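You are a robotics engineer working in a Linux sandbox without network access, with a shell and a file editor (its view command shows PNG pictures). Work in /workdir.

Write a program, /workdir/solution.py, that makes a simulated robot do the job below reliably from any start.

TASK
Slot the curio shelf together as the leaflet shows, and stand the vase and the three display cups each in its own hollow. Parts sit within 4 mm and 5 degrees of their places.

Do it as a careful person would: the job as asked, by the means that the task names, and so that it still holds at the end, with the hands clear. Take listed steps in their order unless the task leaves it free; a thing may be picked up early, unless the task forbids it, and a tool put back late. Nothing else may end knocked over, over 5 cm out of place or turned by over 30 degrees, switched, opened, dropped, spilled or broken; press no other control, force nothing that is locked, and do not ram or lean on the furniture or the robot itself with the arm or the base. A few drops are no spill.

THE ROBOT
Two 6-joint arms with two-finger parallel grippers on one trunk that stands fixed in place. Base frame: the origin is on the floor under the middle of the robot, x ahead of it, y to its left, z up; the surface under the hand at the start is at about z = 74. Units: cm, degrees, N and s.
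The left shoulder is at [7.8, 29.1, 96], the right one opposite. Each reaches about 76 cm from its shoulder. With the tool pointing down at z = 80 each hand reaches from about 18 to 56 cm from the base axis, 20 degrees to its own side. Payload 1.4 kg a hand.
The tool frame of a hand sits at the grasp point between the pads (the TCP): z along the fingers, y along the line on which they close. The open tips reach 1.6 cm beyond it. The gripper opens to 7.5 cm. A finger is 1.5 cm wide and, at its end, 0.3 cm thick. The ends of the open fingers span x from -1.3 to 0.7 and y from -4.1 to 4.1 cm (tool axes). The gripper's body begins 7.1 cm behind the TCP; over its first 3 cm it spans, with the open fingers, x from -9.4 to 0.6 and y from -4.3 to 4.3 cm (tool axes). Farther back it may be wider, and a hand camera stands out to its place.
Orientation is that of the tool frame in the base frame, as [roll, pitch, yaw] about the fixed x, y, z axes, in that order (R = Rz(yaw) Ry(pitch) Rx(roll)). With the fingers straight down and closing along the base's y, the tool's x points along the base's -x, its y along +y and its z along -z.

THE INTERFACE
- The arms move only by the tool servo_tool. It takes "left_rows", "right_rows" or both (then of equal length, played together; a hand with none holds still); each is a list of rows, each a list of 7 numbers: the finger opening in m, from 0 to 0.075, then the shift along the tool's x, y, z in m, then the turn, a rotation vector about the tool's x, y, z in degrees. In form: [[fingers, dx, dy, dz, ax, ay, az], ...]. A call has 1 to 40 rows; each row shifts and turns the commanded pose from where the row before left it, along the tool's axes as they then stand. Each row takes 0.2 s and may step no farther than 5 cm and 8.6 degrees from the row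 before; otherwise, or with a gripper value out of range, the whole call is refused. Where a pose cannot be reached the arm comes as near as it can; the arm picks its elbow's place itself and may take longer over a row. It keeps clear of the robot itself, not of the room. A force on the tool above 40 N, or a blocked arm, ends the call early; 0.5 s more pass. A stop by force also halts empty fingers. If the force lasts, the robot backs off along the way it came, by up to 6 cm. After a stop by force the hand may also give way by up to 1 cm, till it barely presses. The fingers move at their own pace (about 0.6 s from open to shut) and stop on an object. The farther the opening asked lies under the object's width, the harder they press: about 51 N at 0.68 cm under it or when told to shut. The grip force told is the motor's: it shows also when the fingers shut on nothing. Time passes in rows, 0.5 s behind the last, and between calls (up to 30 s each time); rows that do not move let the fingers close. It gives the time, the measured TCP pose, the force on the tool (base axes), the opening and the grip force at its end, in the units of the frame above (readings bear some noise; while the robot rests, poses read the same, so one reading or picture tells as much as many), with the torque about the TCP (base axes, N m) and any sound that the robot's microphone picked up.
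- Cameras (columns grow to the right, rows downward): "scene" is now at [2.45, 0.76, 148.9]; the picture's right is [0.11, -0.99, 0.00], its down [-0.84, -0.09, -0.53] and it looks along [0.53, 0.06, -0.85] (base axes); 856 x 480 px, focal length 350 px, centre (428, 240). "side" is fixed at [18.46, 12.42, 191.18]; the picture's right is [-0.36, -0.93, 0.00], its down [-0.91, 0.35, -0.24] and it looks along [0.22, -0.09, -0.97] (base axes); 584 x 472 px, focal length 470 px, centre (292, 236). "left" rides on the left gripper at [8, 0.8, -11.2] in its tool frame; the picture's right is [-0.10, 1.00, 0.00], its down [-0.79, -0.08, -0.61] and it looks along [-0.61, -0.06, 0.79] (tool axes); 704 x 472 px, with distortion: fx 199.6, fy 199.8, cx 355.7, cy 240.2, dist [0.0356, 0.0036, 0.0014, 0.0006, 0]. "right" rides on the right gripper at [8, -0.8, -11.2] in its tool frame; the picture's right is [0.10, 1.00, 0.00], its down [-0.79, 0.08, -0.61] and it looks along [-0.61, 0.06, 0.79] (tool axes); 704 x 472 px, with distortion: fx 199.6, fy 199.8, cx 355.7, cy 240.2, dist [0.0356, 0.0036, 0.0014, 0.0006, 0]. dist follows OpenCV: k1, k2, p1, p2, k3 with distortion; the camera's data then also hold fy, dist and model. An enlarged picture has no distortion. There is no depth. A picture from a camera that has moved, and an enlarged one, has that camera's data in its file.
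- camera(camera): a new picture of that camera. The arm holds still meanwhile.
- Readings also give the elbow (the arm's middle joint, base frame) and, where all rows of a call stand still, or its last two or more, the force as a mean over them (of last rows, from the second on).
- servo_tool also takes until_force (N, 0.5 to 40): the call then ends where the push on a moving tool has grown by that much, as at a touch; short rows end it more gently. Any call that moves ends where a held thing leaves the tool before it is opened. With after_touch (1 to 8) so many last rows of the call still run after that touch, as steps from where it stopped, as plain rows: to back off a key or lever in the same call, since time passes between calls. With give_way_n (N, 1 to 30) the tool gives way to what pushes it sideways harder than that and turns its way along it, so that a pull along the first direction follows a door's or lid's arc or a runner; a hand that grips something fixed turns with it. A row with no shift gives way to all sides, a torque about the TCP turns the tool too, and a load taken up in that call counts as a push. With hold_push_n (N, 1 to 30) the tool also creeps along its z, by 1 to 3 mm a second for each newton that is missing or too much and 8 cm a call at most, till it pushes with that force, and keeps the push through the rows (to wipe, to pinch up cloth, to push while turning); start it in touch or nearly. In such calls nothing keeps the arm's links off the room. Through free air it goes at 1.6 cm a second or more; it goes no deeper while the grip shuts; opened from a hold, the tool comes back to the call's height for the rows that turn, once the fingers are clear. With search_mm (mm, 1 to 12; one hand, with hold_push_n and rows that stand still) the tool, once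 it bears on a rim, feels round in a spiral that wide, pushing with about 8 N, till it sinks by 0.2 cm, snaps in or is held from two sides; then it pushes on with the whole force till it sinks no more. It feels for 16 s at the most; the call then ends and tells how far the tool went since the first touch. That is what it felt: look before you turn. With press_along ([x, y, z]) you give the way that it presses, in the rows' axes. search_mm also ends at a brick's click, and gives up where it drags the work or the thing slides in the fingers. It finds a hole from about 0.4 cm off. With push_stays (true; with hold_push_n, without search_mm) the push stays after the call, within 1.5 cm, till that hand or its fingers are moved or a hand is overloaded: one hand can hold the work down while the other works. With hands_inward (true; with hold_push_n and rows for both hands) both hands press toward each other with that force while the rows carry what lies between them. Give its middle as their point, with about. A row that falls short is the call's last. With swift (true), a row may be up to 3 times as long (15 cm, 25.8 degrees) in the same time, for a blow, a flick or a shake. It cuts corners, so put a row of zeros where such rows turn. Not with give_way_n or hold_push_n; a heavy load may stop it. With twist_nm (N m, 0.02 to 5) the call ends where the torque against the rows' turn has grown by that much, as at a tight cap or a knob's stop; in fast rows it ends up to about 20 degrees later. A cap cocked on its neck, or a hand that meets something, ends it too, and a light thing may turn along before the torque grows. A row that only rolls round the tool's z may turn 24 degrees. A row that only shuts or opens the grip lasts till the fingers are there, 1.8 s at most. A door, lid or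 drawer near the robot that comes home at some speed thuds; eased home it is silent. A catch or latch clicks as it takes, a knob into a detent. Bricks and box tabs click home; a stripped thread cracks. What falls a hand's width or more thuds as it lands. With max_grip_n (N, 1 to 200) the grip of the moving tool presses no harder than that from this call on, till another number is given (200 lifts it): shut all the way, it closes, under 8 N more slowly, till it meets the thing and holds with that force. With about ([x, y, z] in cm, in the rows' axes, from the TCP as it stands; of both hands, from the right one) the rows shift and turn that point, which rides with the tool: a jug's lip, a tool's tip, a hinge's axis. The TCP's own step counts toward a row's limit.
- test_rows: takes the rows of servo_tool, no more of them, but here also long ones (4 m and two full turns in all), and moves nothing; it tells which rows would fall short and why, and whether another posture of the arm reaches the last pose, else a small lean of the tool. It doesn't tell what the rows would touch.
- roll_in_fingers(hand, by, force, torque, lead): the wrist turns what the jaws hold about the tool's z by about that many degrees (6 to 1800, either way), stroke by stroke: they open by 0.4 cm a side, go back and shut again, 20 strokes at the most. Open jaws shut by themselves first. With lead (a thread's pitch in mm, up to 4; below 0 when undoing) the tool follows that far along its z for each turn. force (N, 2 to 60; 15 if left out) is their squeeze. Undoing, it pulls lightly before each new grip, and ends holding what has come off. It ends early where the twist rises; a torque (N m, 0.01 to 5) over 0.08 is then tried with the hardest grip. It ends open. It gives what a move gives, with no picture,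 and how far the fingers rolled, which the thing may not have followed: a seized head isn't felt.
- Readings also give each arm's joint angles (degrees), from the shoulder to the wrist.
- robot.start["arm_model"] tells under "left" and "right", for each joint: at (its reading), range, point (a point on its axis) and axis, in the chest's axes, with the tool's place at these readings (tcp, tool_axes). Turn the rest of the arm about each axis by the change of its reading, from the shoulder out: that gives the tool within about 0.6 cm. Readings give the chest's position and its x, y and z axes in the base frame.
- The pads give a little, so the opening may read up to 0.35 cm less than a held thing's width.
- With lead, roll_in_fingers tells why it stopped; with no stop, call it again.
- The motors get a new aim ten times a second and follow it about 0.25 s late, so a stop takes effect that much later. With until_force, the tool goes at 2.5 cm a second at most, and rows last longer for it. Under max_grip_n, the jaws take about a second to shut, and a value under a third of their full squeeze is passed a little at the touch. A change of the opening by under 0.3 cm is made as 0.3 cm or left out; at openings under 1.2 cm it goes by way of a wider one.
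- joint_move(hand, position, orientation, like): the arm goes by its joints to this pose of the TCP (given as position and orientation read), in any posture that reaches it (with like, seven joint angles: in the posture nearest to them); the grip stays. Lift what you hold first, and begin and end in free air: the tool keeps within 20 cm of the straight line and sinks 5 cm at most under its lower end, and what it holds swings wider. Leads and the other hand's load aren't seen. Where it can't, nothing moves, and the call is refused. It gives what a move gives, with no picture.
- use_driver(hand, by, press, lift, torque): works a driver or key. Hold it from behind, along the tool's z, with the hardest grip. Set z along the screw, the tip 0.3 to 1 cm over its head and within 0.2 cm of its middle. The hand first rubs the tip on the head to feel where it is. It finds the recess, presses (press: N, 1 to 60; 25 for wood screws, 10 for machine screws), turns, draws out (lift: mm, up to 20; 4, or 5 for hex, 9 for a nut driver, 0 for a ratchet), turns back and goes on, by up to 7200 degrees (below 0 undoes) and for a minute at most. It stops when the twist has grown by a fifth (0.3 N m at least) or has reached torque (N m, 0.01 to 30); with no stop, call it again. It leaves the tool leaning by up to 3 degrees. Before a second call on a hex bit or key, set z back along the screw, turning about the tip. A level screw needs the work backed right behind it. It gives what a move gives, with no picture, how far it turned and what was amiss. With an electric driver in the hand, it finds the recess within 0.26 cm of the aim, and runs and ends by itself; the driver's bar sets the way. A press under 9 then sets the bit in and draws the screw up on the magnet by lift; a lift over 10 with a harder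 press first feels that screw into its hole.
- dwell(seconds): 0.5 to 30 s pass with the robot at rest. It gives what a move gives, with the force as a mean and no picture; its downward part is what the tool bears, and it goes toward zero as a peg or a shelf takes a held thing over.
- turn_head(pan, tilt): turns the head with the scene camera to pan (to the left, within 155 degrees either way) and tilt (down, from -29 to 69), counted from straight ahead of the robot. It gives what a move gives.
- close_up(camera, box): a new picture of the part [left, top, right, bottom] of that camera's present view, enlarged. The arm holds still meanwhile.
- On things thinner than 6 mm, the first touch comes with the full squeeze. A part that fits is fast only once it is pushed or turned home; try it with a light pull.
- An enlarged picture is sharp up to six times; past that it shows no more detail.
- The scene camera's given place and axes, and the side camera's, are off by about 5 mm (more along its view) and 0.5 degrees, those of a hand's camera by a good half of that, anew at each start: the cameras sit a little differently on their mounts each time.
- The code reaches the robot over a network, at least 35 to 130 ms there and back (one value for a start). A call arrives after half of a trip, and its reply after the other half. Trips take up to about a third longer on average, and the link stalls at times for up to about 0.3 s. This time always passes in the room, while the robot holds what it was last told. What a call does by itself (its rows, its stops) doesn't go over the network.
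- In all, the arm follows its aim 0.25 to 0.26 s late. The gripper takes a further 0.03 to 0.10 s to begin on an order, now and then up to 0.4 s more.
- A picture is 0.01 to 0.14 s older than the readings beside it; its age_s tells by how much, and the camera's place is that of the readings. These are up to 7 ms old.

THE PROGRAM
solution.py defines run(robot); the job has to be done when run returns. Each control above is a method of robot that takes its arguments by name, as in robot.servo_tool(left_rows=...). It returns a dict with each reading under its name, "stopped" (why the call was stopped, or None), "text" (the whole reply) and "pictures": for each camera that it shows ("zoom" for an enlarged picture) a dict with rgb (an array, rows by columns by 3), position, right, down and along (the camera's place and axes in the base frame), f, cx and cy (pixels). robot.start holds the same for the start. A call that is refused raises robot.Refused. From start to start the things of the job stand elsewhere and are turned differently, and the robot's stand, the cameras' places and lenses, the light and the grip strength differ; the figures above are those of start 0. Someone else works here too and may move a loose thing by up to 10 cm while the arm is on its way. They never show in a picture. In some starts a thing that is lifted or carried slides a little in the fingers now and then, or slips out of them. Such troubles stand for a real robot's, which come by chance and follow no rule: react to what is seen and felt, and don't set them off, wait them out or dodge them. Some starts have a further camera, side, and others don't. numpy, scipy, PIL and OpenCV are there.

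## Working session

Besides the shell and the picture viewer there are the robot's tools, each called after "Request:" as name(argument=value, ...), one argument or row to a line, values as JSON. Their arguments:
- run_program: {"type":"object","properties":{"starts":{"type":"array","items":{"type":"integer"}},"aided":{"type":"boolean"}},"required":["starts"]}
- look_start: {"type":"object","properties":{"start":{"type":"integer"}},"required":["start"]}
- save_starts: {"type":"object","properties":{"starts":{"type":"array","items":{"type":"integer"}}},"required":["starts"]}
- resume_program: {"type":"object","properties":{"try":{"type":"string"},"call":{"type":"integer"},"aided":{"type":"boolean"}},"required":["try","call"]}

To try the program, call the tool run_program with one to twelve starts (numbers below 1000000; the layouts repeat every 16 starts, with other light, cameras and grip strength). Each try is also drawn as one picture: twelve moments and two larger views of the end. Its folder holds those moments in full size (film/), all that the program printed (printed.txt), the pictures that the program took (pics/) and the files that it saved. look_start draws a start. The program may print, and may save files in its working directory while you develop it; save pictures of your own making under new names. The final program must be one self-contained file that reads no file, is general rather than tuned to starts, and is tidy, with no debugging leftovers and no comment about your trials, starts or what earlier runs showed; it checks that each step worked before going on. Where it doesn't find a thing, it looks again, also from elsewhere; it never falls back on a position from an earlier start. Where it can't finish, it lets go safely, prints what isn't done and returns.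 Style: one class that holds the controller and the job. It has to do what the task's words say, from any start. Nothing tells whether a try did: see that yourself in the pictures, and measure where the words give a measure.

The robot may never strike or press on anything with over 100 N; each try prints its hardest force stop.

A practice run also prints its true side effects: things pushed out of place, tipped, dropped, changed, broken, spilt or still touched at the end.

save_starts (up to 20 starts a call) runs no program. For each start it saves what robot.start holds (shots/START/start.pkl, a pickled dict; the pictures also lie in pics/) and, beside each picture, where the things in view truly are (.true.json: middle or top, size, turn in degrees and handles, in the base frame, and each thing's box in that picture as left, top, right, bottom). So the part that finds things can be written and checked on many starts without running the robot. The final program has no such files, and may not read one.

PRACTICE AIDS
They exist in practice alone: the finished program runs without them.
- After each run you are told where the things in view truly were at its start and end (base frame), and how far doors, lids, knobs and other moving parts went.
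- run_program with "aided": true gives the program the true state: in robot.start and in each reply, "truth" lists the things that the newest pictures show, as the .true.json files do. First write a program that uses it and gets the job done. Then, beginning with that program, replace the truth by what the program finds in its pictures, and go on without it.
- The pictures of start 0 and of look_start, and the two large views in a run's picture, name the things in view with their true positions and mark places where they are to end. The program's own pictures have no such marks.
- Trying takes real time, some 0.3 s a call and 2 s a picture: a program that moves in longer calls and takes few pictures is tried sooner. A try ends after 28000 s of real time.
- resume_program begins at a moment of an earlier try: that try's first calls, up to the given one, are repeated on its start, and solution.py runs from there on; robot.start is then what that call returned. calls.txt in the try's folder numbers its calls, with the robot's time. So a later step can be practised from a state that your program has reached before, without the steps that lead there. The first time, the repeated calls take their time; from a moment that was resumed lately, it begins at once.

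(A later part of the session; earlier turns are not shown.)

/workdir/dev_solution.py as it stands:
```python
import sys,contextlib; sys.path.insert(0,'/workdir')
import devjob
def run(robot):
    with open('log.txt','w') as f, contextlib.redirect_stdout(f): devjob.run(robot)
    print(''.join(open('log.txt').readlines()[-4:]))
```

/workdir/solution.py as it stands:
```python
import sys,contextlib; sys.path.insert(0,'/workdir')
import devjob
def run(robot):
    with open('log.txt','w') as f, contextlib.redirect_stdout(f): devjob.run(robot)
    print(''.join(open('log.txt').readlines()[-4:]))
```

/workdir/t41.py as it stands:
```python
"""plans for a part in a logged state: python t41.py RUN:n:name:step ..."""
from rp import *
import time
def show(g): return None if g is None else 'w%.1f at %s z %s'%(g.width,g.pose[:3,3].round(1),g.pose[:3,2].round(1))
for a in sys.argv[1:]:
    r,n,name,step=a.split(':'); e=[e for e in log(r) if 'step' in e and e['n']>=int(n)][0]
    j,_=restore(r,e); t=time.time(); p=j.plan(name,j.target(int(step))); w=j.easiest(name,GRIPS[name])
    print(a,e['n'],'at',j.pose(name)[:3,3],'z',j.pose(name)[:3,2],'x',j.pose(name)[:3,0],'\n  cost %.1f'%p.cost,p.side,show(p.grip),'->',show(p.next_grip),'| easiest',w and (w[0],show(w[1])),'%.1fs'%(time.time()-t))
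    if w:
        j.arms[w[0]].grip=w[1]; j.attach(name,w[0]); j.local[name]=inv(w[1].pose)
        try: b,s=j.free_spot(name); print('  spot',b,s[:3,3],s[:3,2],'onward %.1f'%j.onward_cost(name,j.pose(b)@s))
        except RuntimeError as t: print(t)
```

```bash
cd /workdir && sed -n 1560,2100p job.py
```

```text
        costs = self.awkwardness(side, spot[None], WATCHES, obstacles, [(0, 0, 0), (0, 3, 0)])[0]
        points = carry(self.pose(name), SHAPES[name].cloud)
        blinds = self.blinds(f"{side} camera", [name])
        sight = unit((spot - self.pose(f"{OTHER[side]} camera"))[:3, 3])
        for k in np.flatnonzero(np.isfinite(costs)):
            eye = (WATCHES[k].pose @ CAMERA_MOUNTS[side])[:3, 3]
            costs[k] += (4 * (unit(eye) @ sight) ** 2 + norm(eye) / 25
                         + 4 * hidden(spot[:3, 3] + eye, points, blinds).mean())
        return spot @ WATCHES[costs.argmin()].pose if np.isfinite(costs.min()) else None

    def rest_options(self, name):
        """Sets of poses in which a held part can be put aside, the best first: their base, the
        poses, and a cost for crowding. As a last resort it is set down the way it hangs."""
        if name in UPRIGHTS and "rack" in self.local:
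            seats = np.array([pose for _, base, pose in self.seats_for(name) if base == "rack"])
            poses = self.pose("rack") @ seats.reshape(-1, 1, 4, 4) @ symmetries(name)
            yield "rack", poses.reshape(-1, 4, 4), 0
        cloud, obstacles = SHAPES[name].cloud, self.obstacles(self.parent[name], [name])
        room = cv2.distanceTransform(self.bare, cv2.DIST_L2, 3)
        ground = TABLE_GRID[::2, ::2][room[::2, ::2] > 2.5]
        ground = ground[np.argsort(norm(ground[:, :2] - HANDY, axis=1))[:400]]
        spots = (shift(*ground.T)[:, None] @ turn(Z, np.arange(0, 360, 15))).reshape(-1, 4, 4)
        hanging = turn(Y, 180) @ self.local[name]
        for rest in safe_rests(name) + [shift(z=-carry(hanging, cloud)[:, 2].min()) @ hanging]:
            poses = spots @ rest
            points = carry(poses, cloud)
            gaps = np.minimum(lookup(room, (points - TABLE_GRID[0, 0])[..., 1::-1]),
                              clearance(points, obstacles[1:], 4)).min(1)
            yield None, poses[gaps > 1.2], (4 - gaps[gaps > 1.2]) ** 2 / 3

    def free_spot(self, name):
        """Where a hand best puts its part aside: the rack or the table, and the pose there."""
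        side, grip = self.parent[name], self.present_grip(name)
        for base, poses, crowding in self.rest_options(name):
            costs = (self.placing_costs(side, name, poses, [grip], base)[:, 0]
                     + norm(poses[:, :2, 3] - HANDY, axis=1) / 15 + crowding)
            spots = []
            while len(spots) < 10 and np.isfinite(costs).any():
                best = poses[costs.argmin()]
                spots.append((costs.min() + 2 * min(self.onward_cost(name, best), 20), best))
                apart, angle = norm(offset(best, poses).reshape(-1, 2, 3), axis=2).T
                costs[apart < 7 if name in VESSELS else angle < 0.4] = np.inf
            if spots:
                return base, inv(self.pose(base)) @ min(spots, key=lambda spot: spot[0])[1]
        raise RuntimeError(f"there is no free spot for the {name}")

    def onward_cost(self, name, pose):
        """The cost of bringing a held part to its place, once it has been put down here."""
        steps = [step for step in self.open_steps() if name in parts_for(step)]
        if not steps or "plinth" not in self.local:
            return 0
        held = self.local[name], self.parent[name]
        self.put(name, pose)
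        cost = self.plan(name, self.pose("plinth") @ seat(steps[0])).cost
        self.put(name, *held)
        return cost

    def meeting(self, name, side, given, taken):
        """The cheapest pose of a part at which it can pass from this hand to the other."""
        count, rng = 1200, np.random.default_rng(1)
        turns = rng.normal(0, 1.6, (count, 3))
        parts = twist(np.c_[rng.uniform((28, -14, 88), (42, 14, 108), (count, 3)), turns])
        arms = (side, given), (OTHER[side], taken)
        ways = [self.strain(s, parts[:, None] @ g.pose @ shift(z=[0, -7])) for s, g in arms]
        costs = sum(cost.max(1) + ((joints[:, 0, 4:] - [90, 0]) ** 2).sum(1) / 130 ** 2
                    for joints, cost in ways) + (parts[:, 2, 3] - 88) / 25
        best = np.argsort(costs)[:40]
        ours, theirs = [self.arm_balls(s, joints[best], g.opening)
                        for (s, g), (joints, _) in zip(arms, ways)]
        obstacles = self.obstacles(side, [name])
        gaps = [clearance(balls, obstacles, 10) for balls in (ours, theirs)]
        gaps += [norm(a[:, 0, -7:, None] - b[:, 0, None], axis=-1) - ARM_RADII[-1]
                 for a, b in ((ours, theirs), (theirs, ours))]
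        gap = (np.hstack(gaps) - ARM_RADII).min((1, 2))
        costs = costs[best] + np.where(gap > 2.5, np.maximum(1 - gap / 6, 0) * 2, np.inf)
        return costs.min(), parts[best[costs.argmin()]]

    def plan(self, name, target):
        """The best way to bring a part to its target: the hand and grip that take it or hold
        it, and for a hand-over the other hand's grip and the pose at which they meet."""
        holds, holder = GRIPS[name], self.parent[name]
        if holder in SIDES:
            firsts, taking = [self.present_grip(name)], {holder: np.zeros(1)}
        else:
            firsts, taking = holds, self.taking_costs(name, holds)
        plans, ends = [], target @ symmetries(name)

        def placing(side, candidates):
            return self.placing_costs(side, name, ends, candidates, True).min(0)

        def promising(cost):
            return cost + HAND_OVER_COST + LEAST_MEETING_COST < min(plan.cost for plan in plans)

        for side, costs in taking.items():
            costs = costs + placing(side, firsts)
            plans.append(SimpleNamespace(cost=costs.min(), side=side, grip=firsts[costs.argmin()],
                                         next_grip=None))
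        for side, costs in taking.items():
            if not promising(costs.min()):
                continue
            some = np.argsort(costs)[:min(40, np.isfinite(costs).sum())]
            onward = [g.cost for g in holds] + placing(OTHER[side], holds)
            pairs = costs[some, None] + clashes([firsts[k] for k in some], holds) + onward
            for i, k in zip(*np.unravel_index(np.argsort(pairs, None)[:150], pairs.shape)):
                if promising(pairs[i, k]):
                    cost, where = self.meeting(name, side, firsts[some[i]], holds[k])
                    plans.append(SimpleNamespace(
                        cost=pairs[i, k] + HAND_OVER_COST + cost, side=side, grip=firsts[some[i]],
                        next_grip=holds[k], meeting=where))
        return min(plans, key=lambda plan: plan.cost)

    def waypoints(self, side, joints):
        """Joint angles above and behind these, by which an arm can come or go."""
        arm = self.arms[side]
        upward = (PARKED - joints) * [0, 1, 1, 1, 0, 0]
        raised = joints + np.outer([0, 0.12, 0.25, 0.5, 1], upward)
        tool = self.hand_model(side, joints, arm.bias)
        shifts = np.array([(0, 0, 6), (0, 0, 13), (0, 0, 22), (-8, 0, 3), (-15, 0, 7),
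                           (0, 9 * arm.sign, 5), -10 * tool[:3, 2]])
        moved, costs = self.strain(side, shift(*shifts.T) @ tool)
        return np.vstack([raised, moved[np.isfinite(costs)] - arm.bias[:6]])

    def path(self, side, goal):
        """Corners, in joint angles, of a short way to the goal that keeps well clear of things."""
        arm, cargo = self.arms[side], self.cargo(side)
        obstacles = self.obstacles(side, self.family(side)) + self.arm_solids(OTHER[side])

        def cost(starts, ends):
            joints = np.linspace(*np.broadcast_arrays(starts, ends), 20, axis=-2)
            tools = self.hand_model(side, joints, arm.bias)
            balls = self.arm_balls(side, joints + arm.bias[:6], self.reading[f"{side}_width"])
            gaps = np.minimum((clearance(balls, obstacles, 9) - ARM_RADII).min(-1),
                              clearance(carry(tools, cargo), obstacles, 5).min(-1, initial=5))
            length = norm((ends - starts) * [1, 1, 0.7, 0.5, 0.4, 0.3], axis=-1)
            crowding = (np.maximum(4.5 - gaps, 0) ** 4).mean(-1) / 3
            return length * (1 + crowding) + 500 * (gaps < 0).sum(-1)

        firsts, lasts = self.waypoints(side, arm.aim), self.waypoints(side, goal)
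        total = cost(arm.aim, firsts)[:, None] + cost(lasts, goal) + cost(firsts[:, None], lasts)
        first, last = np.unravel_index(total.argmin(), total.shape)
        return [arm.aim, firsts[first], lasts[last], goal]

    # ------------------------------------------------------------------ looking

    def look_around(self):
        """Parks the arms, the one that came last first, and surveys the table from the head."""
        for side in list(self.at_work):
            self.park(side)
        if "scene" not in self.local:
            self.note(self.robot.turn_head(pan=0, tilt=57))
            picture = self.robot.camera(camera="scene")["pictures"]["scene"]
            self.lenses["scene"] = make_view("scene", picture)
            self.put("scene", picture_pose(picture))
        self.survey(self.panorama())

    def look_from_hands(self, names):
        """Seeks those of these parts that the head doesn't see with the hands' cameras."""
        for side, joints in product(SIDES, VANTAGES):
            if set(names) - set(self.local) and not self.family(side):
                self.park(OTHER[side])
                self.travel(side, joints)
                view, doubt = self.picture(side, WORK_AREA, 1), self.hand_doubt(side)[0]
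                self.best_fit([view], {side: doubt}, side,
                              [self.local[side]] + self.guesses(view, side, 2 * doubt))
                self.find_missing(view, self.table_tints(view))

    def pinched(self, name):
        """Whether a hand holds the part by its two flat faces, which lays them on the pads."""
        return self.parent[name] in SIDES and self.arms[self.parent[name]].grip.width == THICKNESS

    def prior(self, name):
        """How far a part may be from where the model has it, if nothing has happened to it."""
        if self.pinched(name):
            return levered(PINCHED, self.local[name][:3, 3]) + SLIPPERY * (name in BOARDS)
        if self.parent[name] in SIDES or name in self.strays:
            return HELD
        return SEATED if self.parent[name] else STILL if name == "plinth" else LYING

    def look(self, side, name, around=None):
        """Fits the hand, a part and all else in sight to a new picture from that hand; with
        further points to show around the part, also to those of the head and a watching hand."""
        points = carry(self.pose(name), SHAPES[name].cloud)
        points = points if around is None else np.vstack([points, around])
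        points = (points + 3 * np.vstack([np.eye(3), -np.eye(3)])[:, None]).reshape(-1, 3)
        views = [self.picture(side, points, 2)]
        if around is not None:
            views.append(self.picture("scene", points, 5))
            if OTHER[side] in self.at_work and not self.family(OTHER[side]):
                views.append(self.picture(OTHER[side], points, 5))
        return self.observe(views, side, name)

    def observe(self, views, side, name):
        """Fits the model to these views, and learns from it where the hands truly are."""
        hands = {s: self.hand_doubt(s)[0] for s in SIDES
                 if s in [self.parent[name]] + [self.parent[view.camera] for view in views]}
        for step, part in self.built.items():
            self.local[part] = seat(step)
        priors = {**hands, **{n: self.prior(n) for n in self.parts() if n != "leaflet"},
                  "scene": HEAD_PLAY}
        result = self.best_fit(views, priors, side,
                               [self.local[side]] + self.guesses(views[0], side, 2 * hands[side]))
        if self.pinched(name):
            swung = levered(SWUNG, self.local[name][:3, 3])
            result = self.refit(views, priors, name, result, swung, 0.03)
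        racked = self.parent[name] == "rack" and name not in self.strays
        result = self.pursue(views, priors, "rack" if racked else name, result)
        clear = self.agreement(result, [name]) > FOUND
        if clear and self.pinched(name) and self.parent[name] == side:
            self.centre_camera(side, name)
        for s in hands:
            self.learn_hand(s, result.covariance[s])
        return result

    def pursue(self, views, priors, name, result):
        """Seeks a part ever farther off, as long as the pictures agree poorly with it."""
        held = self.parent[name] in SIDES
        wider = SLID if held else UNSEATED if self.parent[name] or name in self.strays else NUDGED
        searches = [(wider, 0.85 if held else 0.65), (5 * wider, 0.55)]
        if name in BOARDS:
            searches.append((wider + stretched(4 * self.local[name][:3, 0]), 0.66))
        if name in self.strays:
            sight = unit(carry(inv(self.pivot(name)), self.pose("scene")[:3, 3])[0])
            searches.append((wider + stretched(1.5 * sight), 0.66))
        priors = {**priors, name: priors[name] + wider / 9}
        for doubt, enough in searches:
            if self.agreement(result, [name]) < enough:
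                result = self.refit(views, priors, name, result, doubt, 0.1)
        return result

    def face_normal(self, name):
        """The normal of a flat part's faces, in its parent's frame."""
        return self.local[name][:3, 0 if name in UPRIGHTS else 2]

    def centre_camera(self, side, name):
        """Places a hand's camera on its mount so that it sees a pinched part midway."""
        normal = self.face_normal(name)
        aside = shift(y=-normal @ self.local[name][:3, 3] / normal[1])
        for rider in (name, f"{side} camera"):
            self.local[rider] = aside @ self.local[rider]
        self.local[side] = self.local[side] @ inv(aside)

    # ------------------------------------------------------------------ handling

    def grip_miss(self, side, name):
        """Looks how the hand stands off its grip on a part, in the axes of that grip."""
        result = self.look(side, name, NO_POINTS if self.parent[name] in SIDES else None)
        base, least = self.parent[name], FOUND if name in BOARDS else FOUND - 0.1
        if (self.belied(result, name) or self.belied(result, base)
                or self.agreement(result, self.family(base or name)) < least):
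            raise RuntimeError(f"the {name} isn't where it was")
        return offset(SAME, inv(self.pose(name) @ self.arms[side].grip.pose) @ self.pose(side))

    def approach(self, side, name, grip):
        """Brings a hand into a grip on a part, where it lies or where the other hand holds it."""
        arm = self.arms[side]
        arm.grip, arm.opening = grip, grip.opening
        standoff = 3 if name in BOARDS and self.parent[name] not in SIDES else 4.5
        above = self.headroom(side, name, grip)
        for attempt in range(6):
            hand = self.pose(name) @ grip.pose
            self.move(side, shift(z=above) @ hand @ shift(z=-standoff), hand[:3, 2])
            miss = self.grip_miss(side, name)
            aligned = norm(miss[:2]) < 0.2 + 0.04 * attempt and norm(miss[3:]) < 1.2 * DEGREE
            if aligned and not above:
                break
            above = 0
        for _ in range(2):
            self.glide(side, -miss[2] * self.pose(side)[:3, 2])
            miss = self.grip_miss(side, name)
            if miss[2] > -0.3:
                break
        if miss[2] < -0.75:
            raise RuntimeError(f"the {side} hand doesn't get to the {name}")

    def take(self, side, name, grip):
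        """Shuts a hand on a part, which then lies midway between the pads."""
        self.approach(side, name, grip)
        self.set_fingers(side, 0, max_grip_n=20 if name in VESSELS else 200)
        if not self.holds(side):
            raise RuntimeError(f"the {side} hand has no hold of the {name}")
        self.strays.pop(name, None)
        self.lead = FIRST_LEAD
        self.attach(name, side)
        if self.pinched(name):
            normal = self.face_normal(name)
            flush = twist([0, 0, 0, *np.cross(normal, Y * np.sign(normal[1]))])
            self.local[name] = flush @ self.local[name]
        self.local[name] = shift(y=-(self.local[name] @ grip.pose)[1, 3]) @ self.local[name]

    def let_go(self, side):
        """Opens the hand and draws it back along its fingers."""
        self.set_fingers(side, self.arms[side].grip.opening)
        self.glide(side, -5 * self.pose(side)[:3, 2], speed=0.9)

    def check_hold(self, side, name):
        """Looks how a part sits in the fingers."""
        if not self.holds(side) or self.belied(self.look(side, name), name):
            raise RuntimeError(f"the {name} isn't in the {side} hand as it should be")

    def pick(self, side, name, grip):
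        """Takes a part up from where it lies."""
        self.park(OTHER[side])
        self.take(side, name, grip)
        self.glide(side, 4 * Z)
        self.check_hold(side, name)

    def draw_out(self, side, name, hook):
        """Drags a board by its hollow toward the middle of the table."""
        way = 5 * unit(np.r_[HANDY - self.pose(name)[:2, 3], 0])
        self.park(OTHER[side])
        self.approach(side, name, hook)
        self.glide(side, -0.6 * Z)
        self.glide(side, way - 0.4 * Z)
        self.let_go(side)
        self.local[name] = shift(*way) @ self.local[name]

    def hand_over(self, name, plan):
        """Passes a part to the other hand, in the grip that the plan has for it."""
        giver, taker = plan.side, OTHER[plan.side]
        hand = plan.meeting @ inv(self.local[name])
        self.move(giver, hand, hand[:3, 2])
        self.check_hold(giver, name)
        self.take(taker, name, plan.next_grip)
        self.let_go(giver)
        self.park(giver)
        self.check_hold(taker, name)

    def target(self, step):
        """Where a step's part has to go, given how the parts under it stand."""
        kind, x, z, below = STEPS[step]
        shifts = [np.zeros(3)] * (not below)
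        for k in below:
            contact = np.array([STEPS[k][1] if kind in BOARDS else x, 0, z + 0.7])
            shifts.append(carry(self.local[self.built[k]] @ inv(seat(k)), contact)[0] - contact)
        return self.pose("plinth") @ shift(*np.mean(shifts, 0)) @ seat(step)

    def miss(self, side, name, target, under):
        """Looks where a part's feet are against their places, and how the part leans."""
        shown = [carry(self.pose(n), SHAPES[n].cloud) for n in under if n != "plinth"]
        result = self.look(side, name, np.vstack([carry(target(), SHAPES[name].cloud), *shown]))
        if self.belied(result, name) or under and self.belied(result, *self.family(under[0])):
            raise RuntimeError(f"the {name} or its place isn't where it should be")
        gaps = carry(self.pose(name), feet(name)) - carry(target(), feet(name))
        return SimpleNamespace(gaps=gaps, leaning=lean(inv(target()) @ self.pose(name)),
                               aside=norm(gaps[:, :2], axis=1).max(), above=gaps[:, 2].max())

    def press(self, side, name, gaps, force, entered):
        """Leads a part down, working it to and fro and bearing on it, most on its higher foot.
        One that hasn't entered is also led toward its place. For an upright the shoulder and
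        elbow keep out of the sway, as their friction would hop it out of its slot."""
        points, time = carry(self.pose(name), feet(name)), np.linspace(0, 1, 31)
        middle, half = points.mean(0), (points[0] - points[1]) / 2
        length = max(norm(half), 3)
        home = -np.r_[gaps.mean(0), np.cross(half, gaps[0] - gaps[1]) / 2 / length ** 2]
        home *= [0, 0, 1, 0, 0, 0] if entered else [1, 1, 1, 0, 0, 1]
        sway = np.zeros((len(time), 6))
        sway[:, [0, 1, 5]] = np.c_[np.cos(6 * np.pi * time), np.sin(6 * np.pi * time),
                                   np.sin(4 * np.pi * time) / 2 / length]
        sway *= 0.3 * np.sqrt(np.abs(np.sin(np.pi * time)))[:, None]
        turns = self.joint_turns(side, middle, np.outer(np.minimum(2 * time, 1), home))
        turns += self.joint_turns(side, middle, sway, CALM_ELBOW if name in BOARDS else STILL_ELBOW)
        share = np.clip(3 * (gaps[0, 2] - gaps[1, 2]), -1, 1) * min(1, 30 / force / length)
        self.bear_down(side, turns, middle + share * half, force)

    def watch(self, side, name):
        """Points the free hand's camera at the part that the other hand holds."""
        hand = self.watching_pose(side, name)
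        if hand is not None:
            self.move(side, hand, hand[:3, 2])
            self.look(side, name)

    def line_up(self, side, name, target, under, entry):
        """Brings a held part to rest just over where it enters; gives its height, if it does."""
        for attempt in range(6):
            hover = shift(*self.lead, entry + (0.6 if attempt else 2.5)) @ target()
            self.move(side, hover @ self.present_grip(name).pose, -Z)
            miss = self.miss(side, name, target, under)
            aside = norm(miss.gaps[:, :2] - self.lead, axis=1).max()
            straight = name in VESSELS or miss.leaning < 1 + 0.2 * attempt
            if attempt and straight and aside < 0.1 + 0.03 * attempt:
                break
            if under and not attempt:
                self.watch(OTHER[side], name)
        return miss.gaps[:, 2].mean() if aside < (0.4 if under else 1.5) else None

    def lower(self, side, name, target, under):
        """Lowers a held part onto its target; tells whether it went down."""
        entry = 0 if not under else HOLLOW_DEPTH if name in VESSELS else TENON
        height = self.line_up(side, name, target, under, entry)
        if height is None:
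            self.glide(side, 3 * Z)
            return False
        self.sink(side, carry(self.pose(name), feet(name)).mean(0), height - entry + 0.55)
        miss = landing = self.miss(side, name, target, under)
        if not under:
            return miss.above < 0.8
        for force in () if name in VESSELS else (3, 6, 10):
            entered = miss.above < entry - 0.25
            if miss.above < 0.3 or miss.aside > (0.9 if entered else 0.6 - 0.06 * force):
                break
            self.press(side, name, miss.gaps, force, entered)
            miss = self.miss(side, name, target, under)
        if miss.above < 0.6 and miss.aside < (0.27 if name in VESSELS else 0.9):
            return True
        self.lead = np.clip(self.lead - 0.7 * landing.gaps.mean(0)[:2] + self.rng.normal(0, 0.1, 2),
                            -0.6, 0.6)
        self.lift_off(side, name, target)
        return False

    def lift_off(self, side, name, target):
        """Sets a part straight about its higher foot, so that nothing wedges, and lifts it."""
        pivot = max(carry(self.pose(name), feet(name)), key=lambda point: point[2])
        straight = offset(self.pose(name), target()) * [0, 0, 0, 1, 1, 0]
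        lifted = straight + [0, 0, 3, 0, 0, 0]
        turns = self.joint_turns(side, pivot, np.array([np.zeros(6), straight, lifted]))
        self.play(side, paced(SIDES[side], self.arms[side].aim + turns, 0.4), trust=1)

    def place(self, name, base, target, below=()):
        """Tries to put a held part at the pose that `target` gives; tells whether it sits there."""
        side, under = self.parent[name], [base, *below] if base else []
        ends = target() @ symmetries(name)
        costs = self.placing_costs(side, name, ends, [self.present_grip(name)], base)
        self.local[name] = self.local[name] @ inv(symmetries(name)[costs.argmin()])
        if not self.lower(side, name, target, under):
            self.park(OTHER[side])
            self.misses += 1
            if self.misses > 2:
                self.arms[side].snags.append(self.pose(side))
            return False
        self.misses = 0
        self.put(name, inv(self.pose(base)) @ target(), base)
        self.let_go(side)
        miss = self.miss(side, name, target, under)
        sits = miss.aside <= 0.35 and np.abs(miss.gaps[:, 2]).max() <= 0.3 and miss.leaning <= 4.5
        if base and not sits:
            self.strays[name] = self.pose(name)
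            raise RuntimeError(f"the {name} doesn't sit right")
        return True

    def move_aside(self, name):
        """Brings a part from an awkward spot to one near the robot."""
        if self.parent[name] not in SIDES:
            if way := self.easiest(name, GRIPS[name]):
                self.pick(way[0], name, way[1])
            elif way := name in HOOKS and self.easiest(name, HOOKS[name]):
                self.draw_out(way[0], name, way[1])
                return self.look_around()
            else:
                raise RuntimeError(f"the {name} is out of reach")
        for _ in range(3):
            base, spot = self.free_spot(name)
            if self.place(name, base, lambda: self.pose(base) @ spot):
                return self.look_around()
        raise RuntimeError(f"the {name} can't be put down")

    def waiting(self, names):
        """Those of these parts that are found and not yet built in."""
        return [name for name in names if name in self.local and name not in self.built.values()]

    def do_step(self, step):
        """Brings the part of one of the leaflet's steps to its place. Another part that is in a
        hand, or that this one would block, is first put aside."""
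        self.look_from_hands(["plinth", *parts_for(step)])
        if step in self.built:
            return
        names = self.waiting(parts_for(step))
        if not names or "plinth" not in self.local:
            raise RuntimeError(f"the {'plinth' if names else STEPS[step][0]} is nowhere to be seen")
        held = [n for n in self.waiting(GRIPS) if self.parent[n] in SIDES]
        coming = placed(self.target(step), SHAPES[names[0]].solids)
        for name in held or self.waiting(GRIPS):
            if name not in names and (held or self.gets_blocked(name, coming)):
                self.move_aside(name)
        target, below = partial(self.target, step), [self.built[k] for k in STEPS[step][3]]
        name = min(names, key=lambda n: (n not in held, n not in self.strays,
                                         self.plan(n, target()).cost))
        for move in range(10):
            plan = self.plan(name, target())
            if np.isinf(plan.cost) or (move == 0 and plan.cost > DETOUR_COST):
                self.move_aside(name)
            elif self.parent[name] not in SIDES:
                self.pick(plan.side, name, plan.grip)
            elif plan.next_grip:
                self.hand_over(name, plan)
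            elif self.place(name, "plinth", target, below):
                self.built[step] = name
                for arm in self.arms.values():
                    arm.snags.clear()
                return
        raise RuntimeError(f"the {name} doesn't get into its place")

    def back_off(self):
        """Draws both hands away from the work, with what they still hold."""
        for side in sorted(SIDES, key=self.family):
            arm = self.arms[side]
            if side in self.at_work:
                arm.snags.append(self.pose(side))
            if self.family(side) and self.holds(side):
                self.glide(side, 3 * Z)
                continue
            for name in self.family(side):
                self.lose(name)
            if arm.grip and side in self.at_work:
                self.let_go(side)

    def work(self):
        """Does the steps in their order, till a last look shows them all done."""
        tries, troubled = np.zeros(len(STEPS)), False
        for _ in range(4 * len(STEPS)):
            try:
                if troubled:
                    self.back_off()
                self.look_around()
                steps = [step for step in self.ready_steps() if tries[step] < MOST_TRIES]
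                if not steps:
                    return
                tries[steps[0]] += 1
                self.do_step(steps[0])
                tries, troubled = np.minimum(tries, MOST_TRIES - 1), False
            except (RuntimeError, self.robot.Refused) as trouble:
                print(f"Setback: {trouble}.")
                troubled = True

    def clear_hand(self, side):
        """Sets down what a hand still holds, and parks the arm."""
        for name in self.family(side):
            with suppress(RuntimeError, self.robot.Refused):
                self.move_aside(name)
        with suppress(RuntimeError, self.robot.Refused):
            self.park(side)

    def run(self):
        self.work()
        for side in sorted(SIDES, key=self.family):
            self.clear_hand(side)
        if self.open_steps():
            print("Not in place:", ", ".join(STEPS[step][0] for step in self.open_steps()))


def run(robot):
    CurioShelfJob(robot).run()
```

```bash
cd /workdir && timeout 250 python t41.py "030_start100:100:tall upright:2" | tail -5; cat devjob.py | head -70; cp dev_solution.py solution.py; rm -rf src_v8; cp -r src src_v8
```

```text
030_start100:100:tall upright:2 105 at [ 60.94 -15.85  76.17] z [-0.8  -0.58  0.17] x [0.19 0.02 0.98] 
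  cost inf left w1.2 at [-0.  -0.1  6.2] z [-0.  -0.5 -0.9] -> None | easiest None 0.0s
"""dev harness: logs, truth comparison, state snapshots (replay with rp.py)"""
import pickle,time,traceback,copy
from job import *
import job,cfg
Trouble=RuntimeError
np.set_printoptions(precision=2,suppress=True,linewidth=200)
TRUE={'plinth':'shelf plinth','long board':'long shelf board','medium board':'medium shelf board','short board':'short shelf board','vase':'bud vase','tall upright':'tall upright'}
class Proxy:
    def __init__(s,r): s._r=r; s.start=r.start; s.Refused=r.Refused; s.n=0; s.truth=[]; s.pics=[]; s.real=0; s.seen={}; s.busy=()
    def __getattr__(s,k):
        def f(**a):
            s.n+=1; t=time.time(); r=getattr(s._r,k)(**a); s.real+=time.time()-t
            if r.get('truth'):
                s.truth=r['truth']
                for t in s.truth:
                    c=np.array(t['centre']); old=s.seen.setdefault(t['name'],[])
                    if old and min(norm(c-o) for o in old)>.6 and t['name'] not in s.busy: print('   ** call',s.n,t['name'],'at',c,t.get('yaw'),'nearest known',min(old,key=lambda o:norm(c-o))) if s.n>12 else 0
                    if not old or min(norm(c-o) for o in old)>.6: old.append(c)
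            if k=='close_up': s.pics.append(s.n)
            if r.get('stopped') or 'out of reach' in r['text'] or 'sound' in r['text'] or 'heard' in r['text'] or 'leant' in r['text']: print('   !! call',s.n,[l for l in r['text'].split('\n') if not l.startswith(('left_','right_','chest','head','time','stops so','left joints','right joints'))],r.get('left_joint angles'),r.get('right_joint angles'))
            return r
        return f
class Dev(CurioShelfJob):
    def state(s): return copy.deepcopy({k:({a:b for a,b in v.items() if a not in('pictures','truth')} if k=='reading' else v) for k,v in vars(s).items() if k not in('robot','lenses','log','t0')})
    def say(s,*a): print('[%d %.0fs]'%(s.robot.n,s.reading['time']),*a,flush=True)
    def tname(s,n): return TRUE.get(n,'display cup' if 'cup' in n else n[:13])
    def survey(s,view):
        s.log.append(dict(n=s.robot.n,state=s.state(),survey=(cv2.imencode('.jpg',view.rgb,[1,97])[1],view.f,view.centre+.5),truth=s.robot.truth)); t=time.time(); super().survey(view); s.log[-1]['after']=dict(s.local); e={}
        for n in s.parts():
            T=s.true(n)
            if T is not None and n in BOARDS+UPRIGHTS+VESSELS+['plinth']: e[n]=s.pose(n)[:3,3]-T[:3,3]
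        m=np.median(list(e.values()),0) if e else 0
        s.say('SURVEY %.0fs'%(time.time()-t),'missing',[n for n in SHAPES if n not in s.local],'built',len(s.built),'off',{n:(v-m).round(1).tolist() for n,v in e.items() if norm(v-m)>.8})
        pickle.dump(s.log,open('log.pkl','wb'))
    def true(s,n):
        k=s.tname(n); c=[t for t in s.robot.truth if t['name']==k]
        if not c: return None
        t=min(c,key=lambda t:norm(t['centre']-s.pose(n)[:3,3])); return shift(*t['centre'])@turn(Z,t.get('yaw',0))
    def observe(s,views,side,name,*a,**k):
        s.log.append(dict(n=s.robot.n,state=s.state(),pics=list(zip(s.robot.pics[-len(views):],[v.camera for v in views])),args=(side,name,*a),kw=k,truth=s.robot.truth))
        h=s.pose(side); l=s.local[name]; t=time.time(); r=super().observe(views,side,name,*a,**k); d=offset(h,s.pose(side)); e=offset(l,s.local[name]); s.log[-1]['after']=dict(s.local)
        out='  look %s %s ag %.2f/%.2f hand %s %.1f° part %s %.1f°'%(side[0],name,s.agreement(r,[name]),s.agreement(r),d[:3],norm(d[3:])/DEGREE,e[:3],norm(e[3:])/DEGREE)
        T,P=s.true(name),s.true('plinth')
        if T is not None and len(views)>1:
            if P is not None: s.P=P[:3,3]
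            if hasattr(s,'P'): out+=' err %s'%rotate(inv(s.pose('plinth')),(s.pose(name)[:3,3]-s.pose('plinth')[:3,3])-(T[:3,3]-s.P))
            if P is not None and name not in VESSELS: out+=' yaw %.1f'%((heading(inv(s.pose('plinth'))@s.pose(name))-heading(inv(P)@T)+90)%180-90)
        s.say(out); return r
    def miss(s,side,name,target,below):
        m=super().miss(side,name,target,below); print('        miss %.2f above %s lean %.1f  at %s'%(m.aside,m.gaps[:,2],m.leaning,m.gaps.mean(0)[:2])); return m
    def watch(s,side,name): s.say('  watch',side); super().watch(side,name)
    def draw_out(s,side,name,hook): s.say('DRAW',side,name); super().draw_out(side,name,hook)
    def press(s,side,name,gaps,force,entered): s.say('  press',force,'in' if entered else 'RIM'); super().press(side,name,gaps,force,entered)
    def take(s,side,name,grip):
        s.robot.busy=(); s.say('TAKE',side,name,'w',grip.width,'at',grip.pose[:3,3],'q',s.joints_for(side,s.pose(name)@grip.pose).round()); 
        if s.parent[name] in SIDES: s.robot.busy=(s.tname(name),)
        super().take(side,name,grip); s.robot.busy=(s.tname(name),); s.say('  width',s.reading[side+'_width'],s.reading[side+'_gripper_force'])
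    def pick(s,side,name,grip):
        if name in s.dropped or not any(k in name for k in cfg.KINDS.split(',')) or s.luck.random()>=cfg.DROP: return super().pick(side,name,grip)
        s.dropped.add(name); s.park(OTHER[side]); s.take(side,name,grip); h=s.luck.uniform(*cfg.HEIGHT); s.glide(side,h*Z); s.say('DROP',name,'%.1f'%h)
        s.set_fingers(side,min(grip.width+.8,7.5)); s.glide(side,1.5*Z); s.robot.busy=(); raise Trouble('test drop')
    def holds(s,side): return super().holds(side) and s.arms[side].opening==0
    def ready_steps(s): return [k for k in super().ready_steps() if k<cfg.STEPS_MAX]
    def hand_over(s,name,plan): s.say('HANDOVER',name,plan.meeting[:3,3],'cost %.1f'%plan.cost); super().hand_over(name,plan)
    def place(s,name,base,*a): s.say('PLACE',s.parent[name],name,'on',base); r=super().place(name,base,*a); s.say('  placed' if r else '  NOT IN','real %.0fs robot %.0fs'%(time.time()-s.t0,s.robot.real)); return r
    def do_step(s,step,*a):
        s.log.append(dict(n=s.robot.n,state=s.state(),step=step)); return super().do_step(step,*a)
def run(robot):
    j=Dev(Proxy(robot)); j.log=[]; j.dropped=set(); j.luck=np.random.default_rng(int(abs(robot.start["left_position"][0])*1e4)+int(robot.start["pictures"]["scene"]["rgb"].sum())); j.t0=time.time()
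    try: j.run()
```

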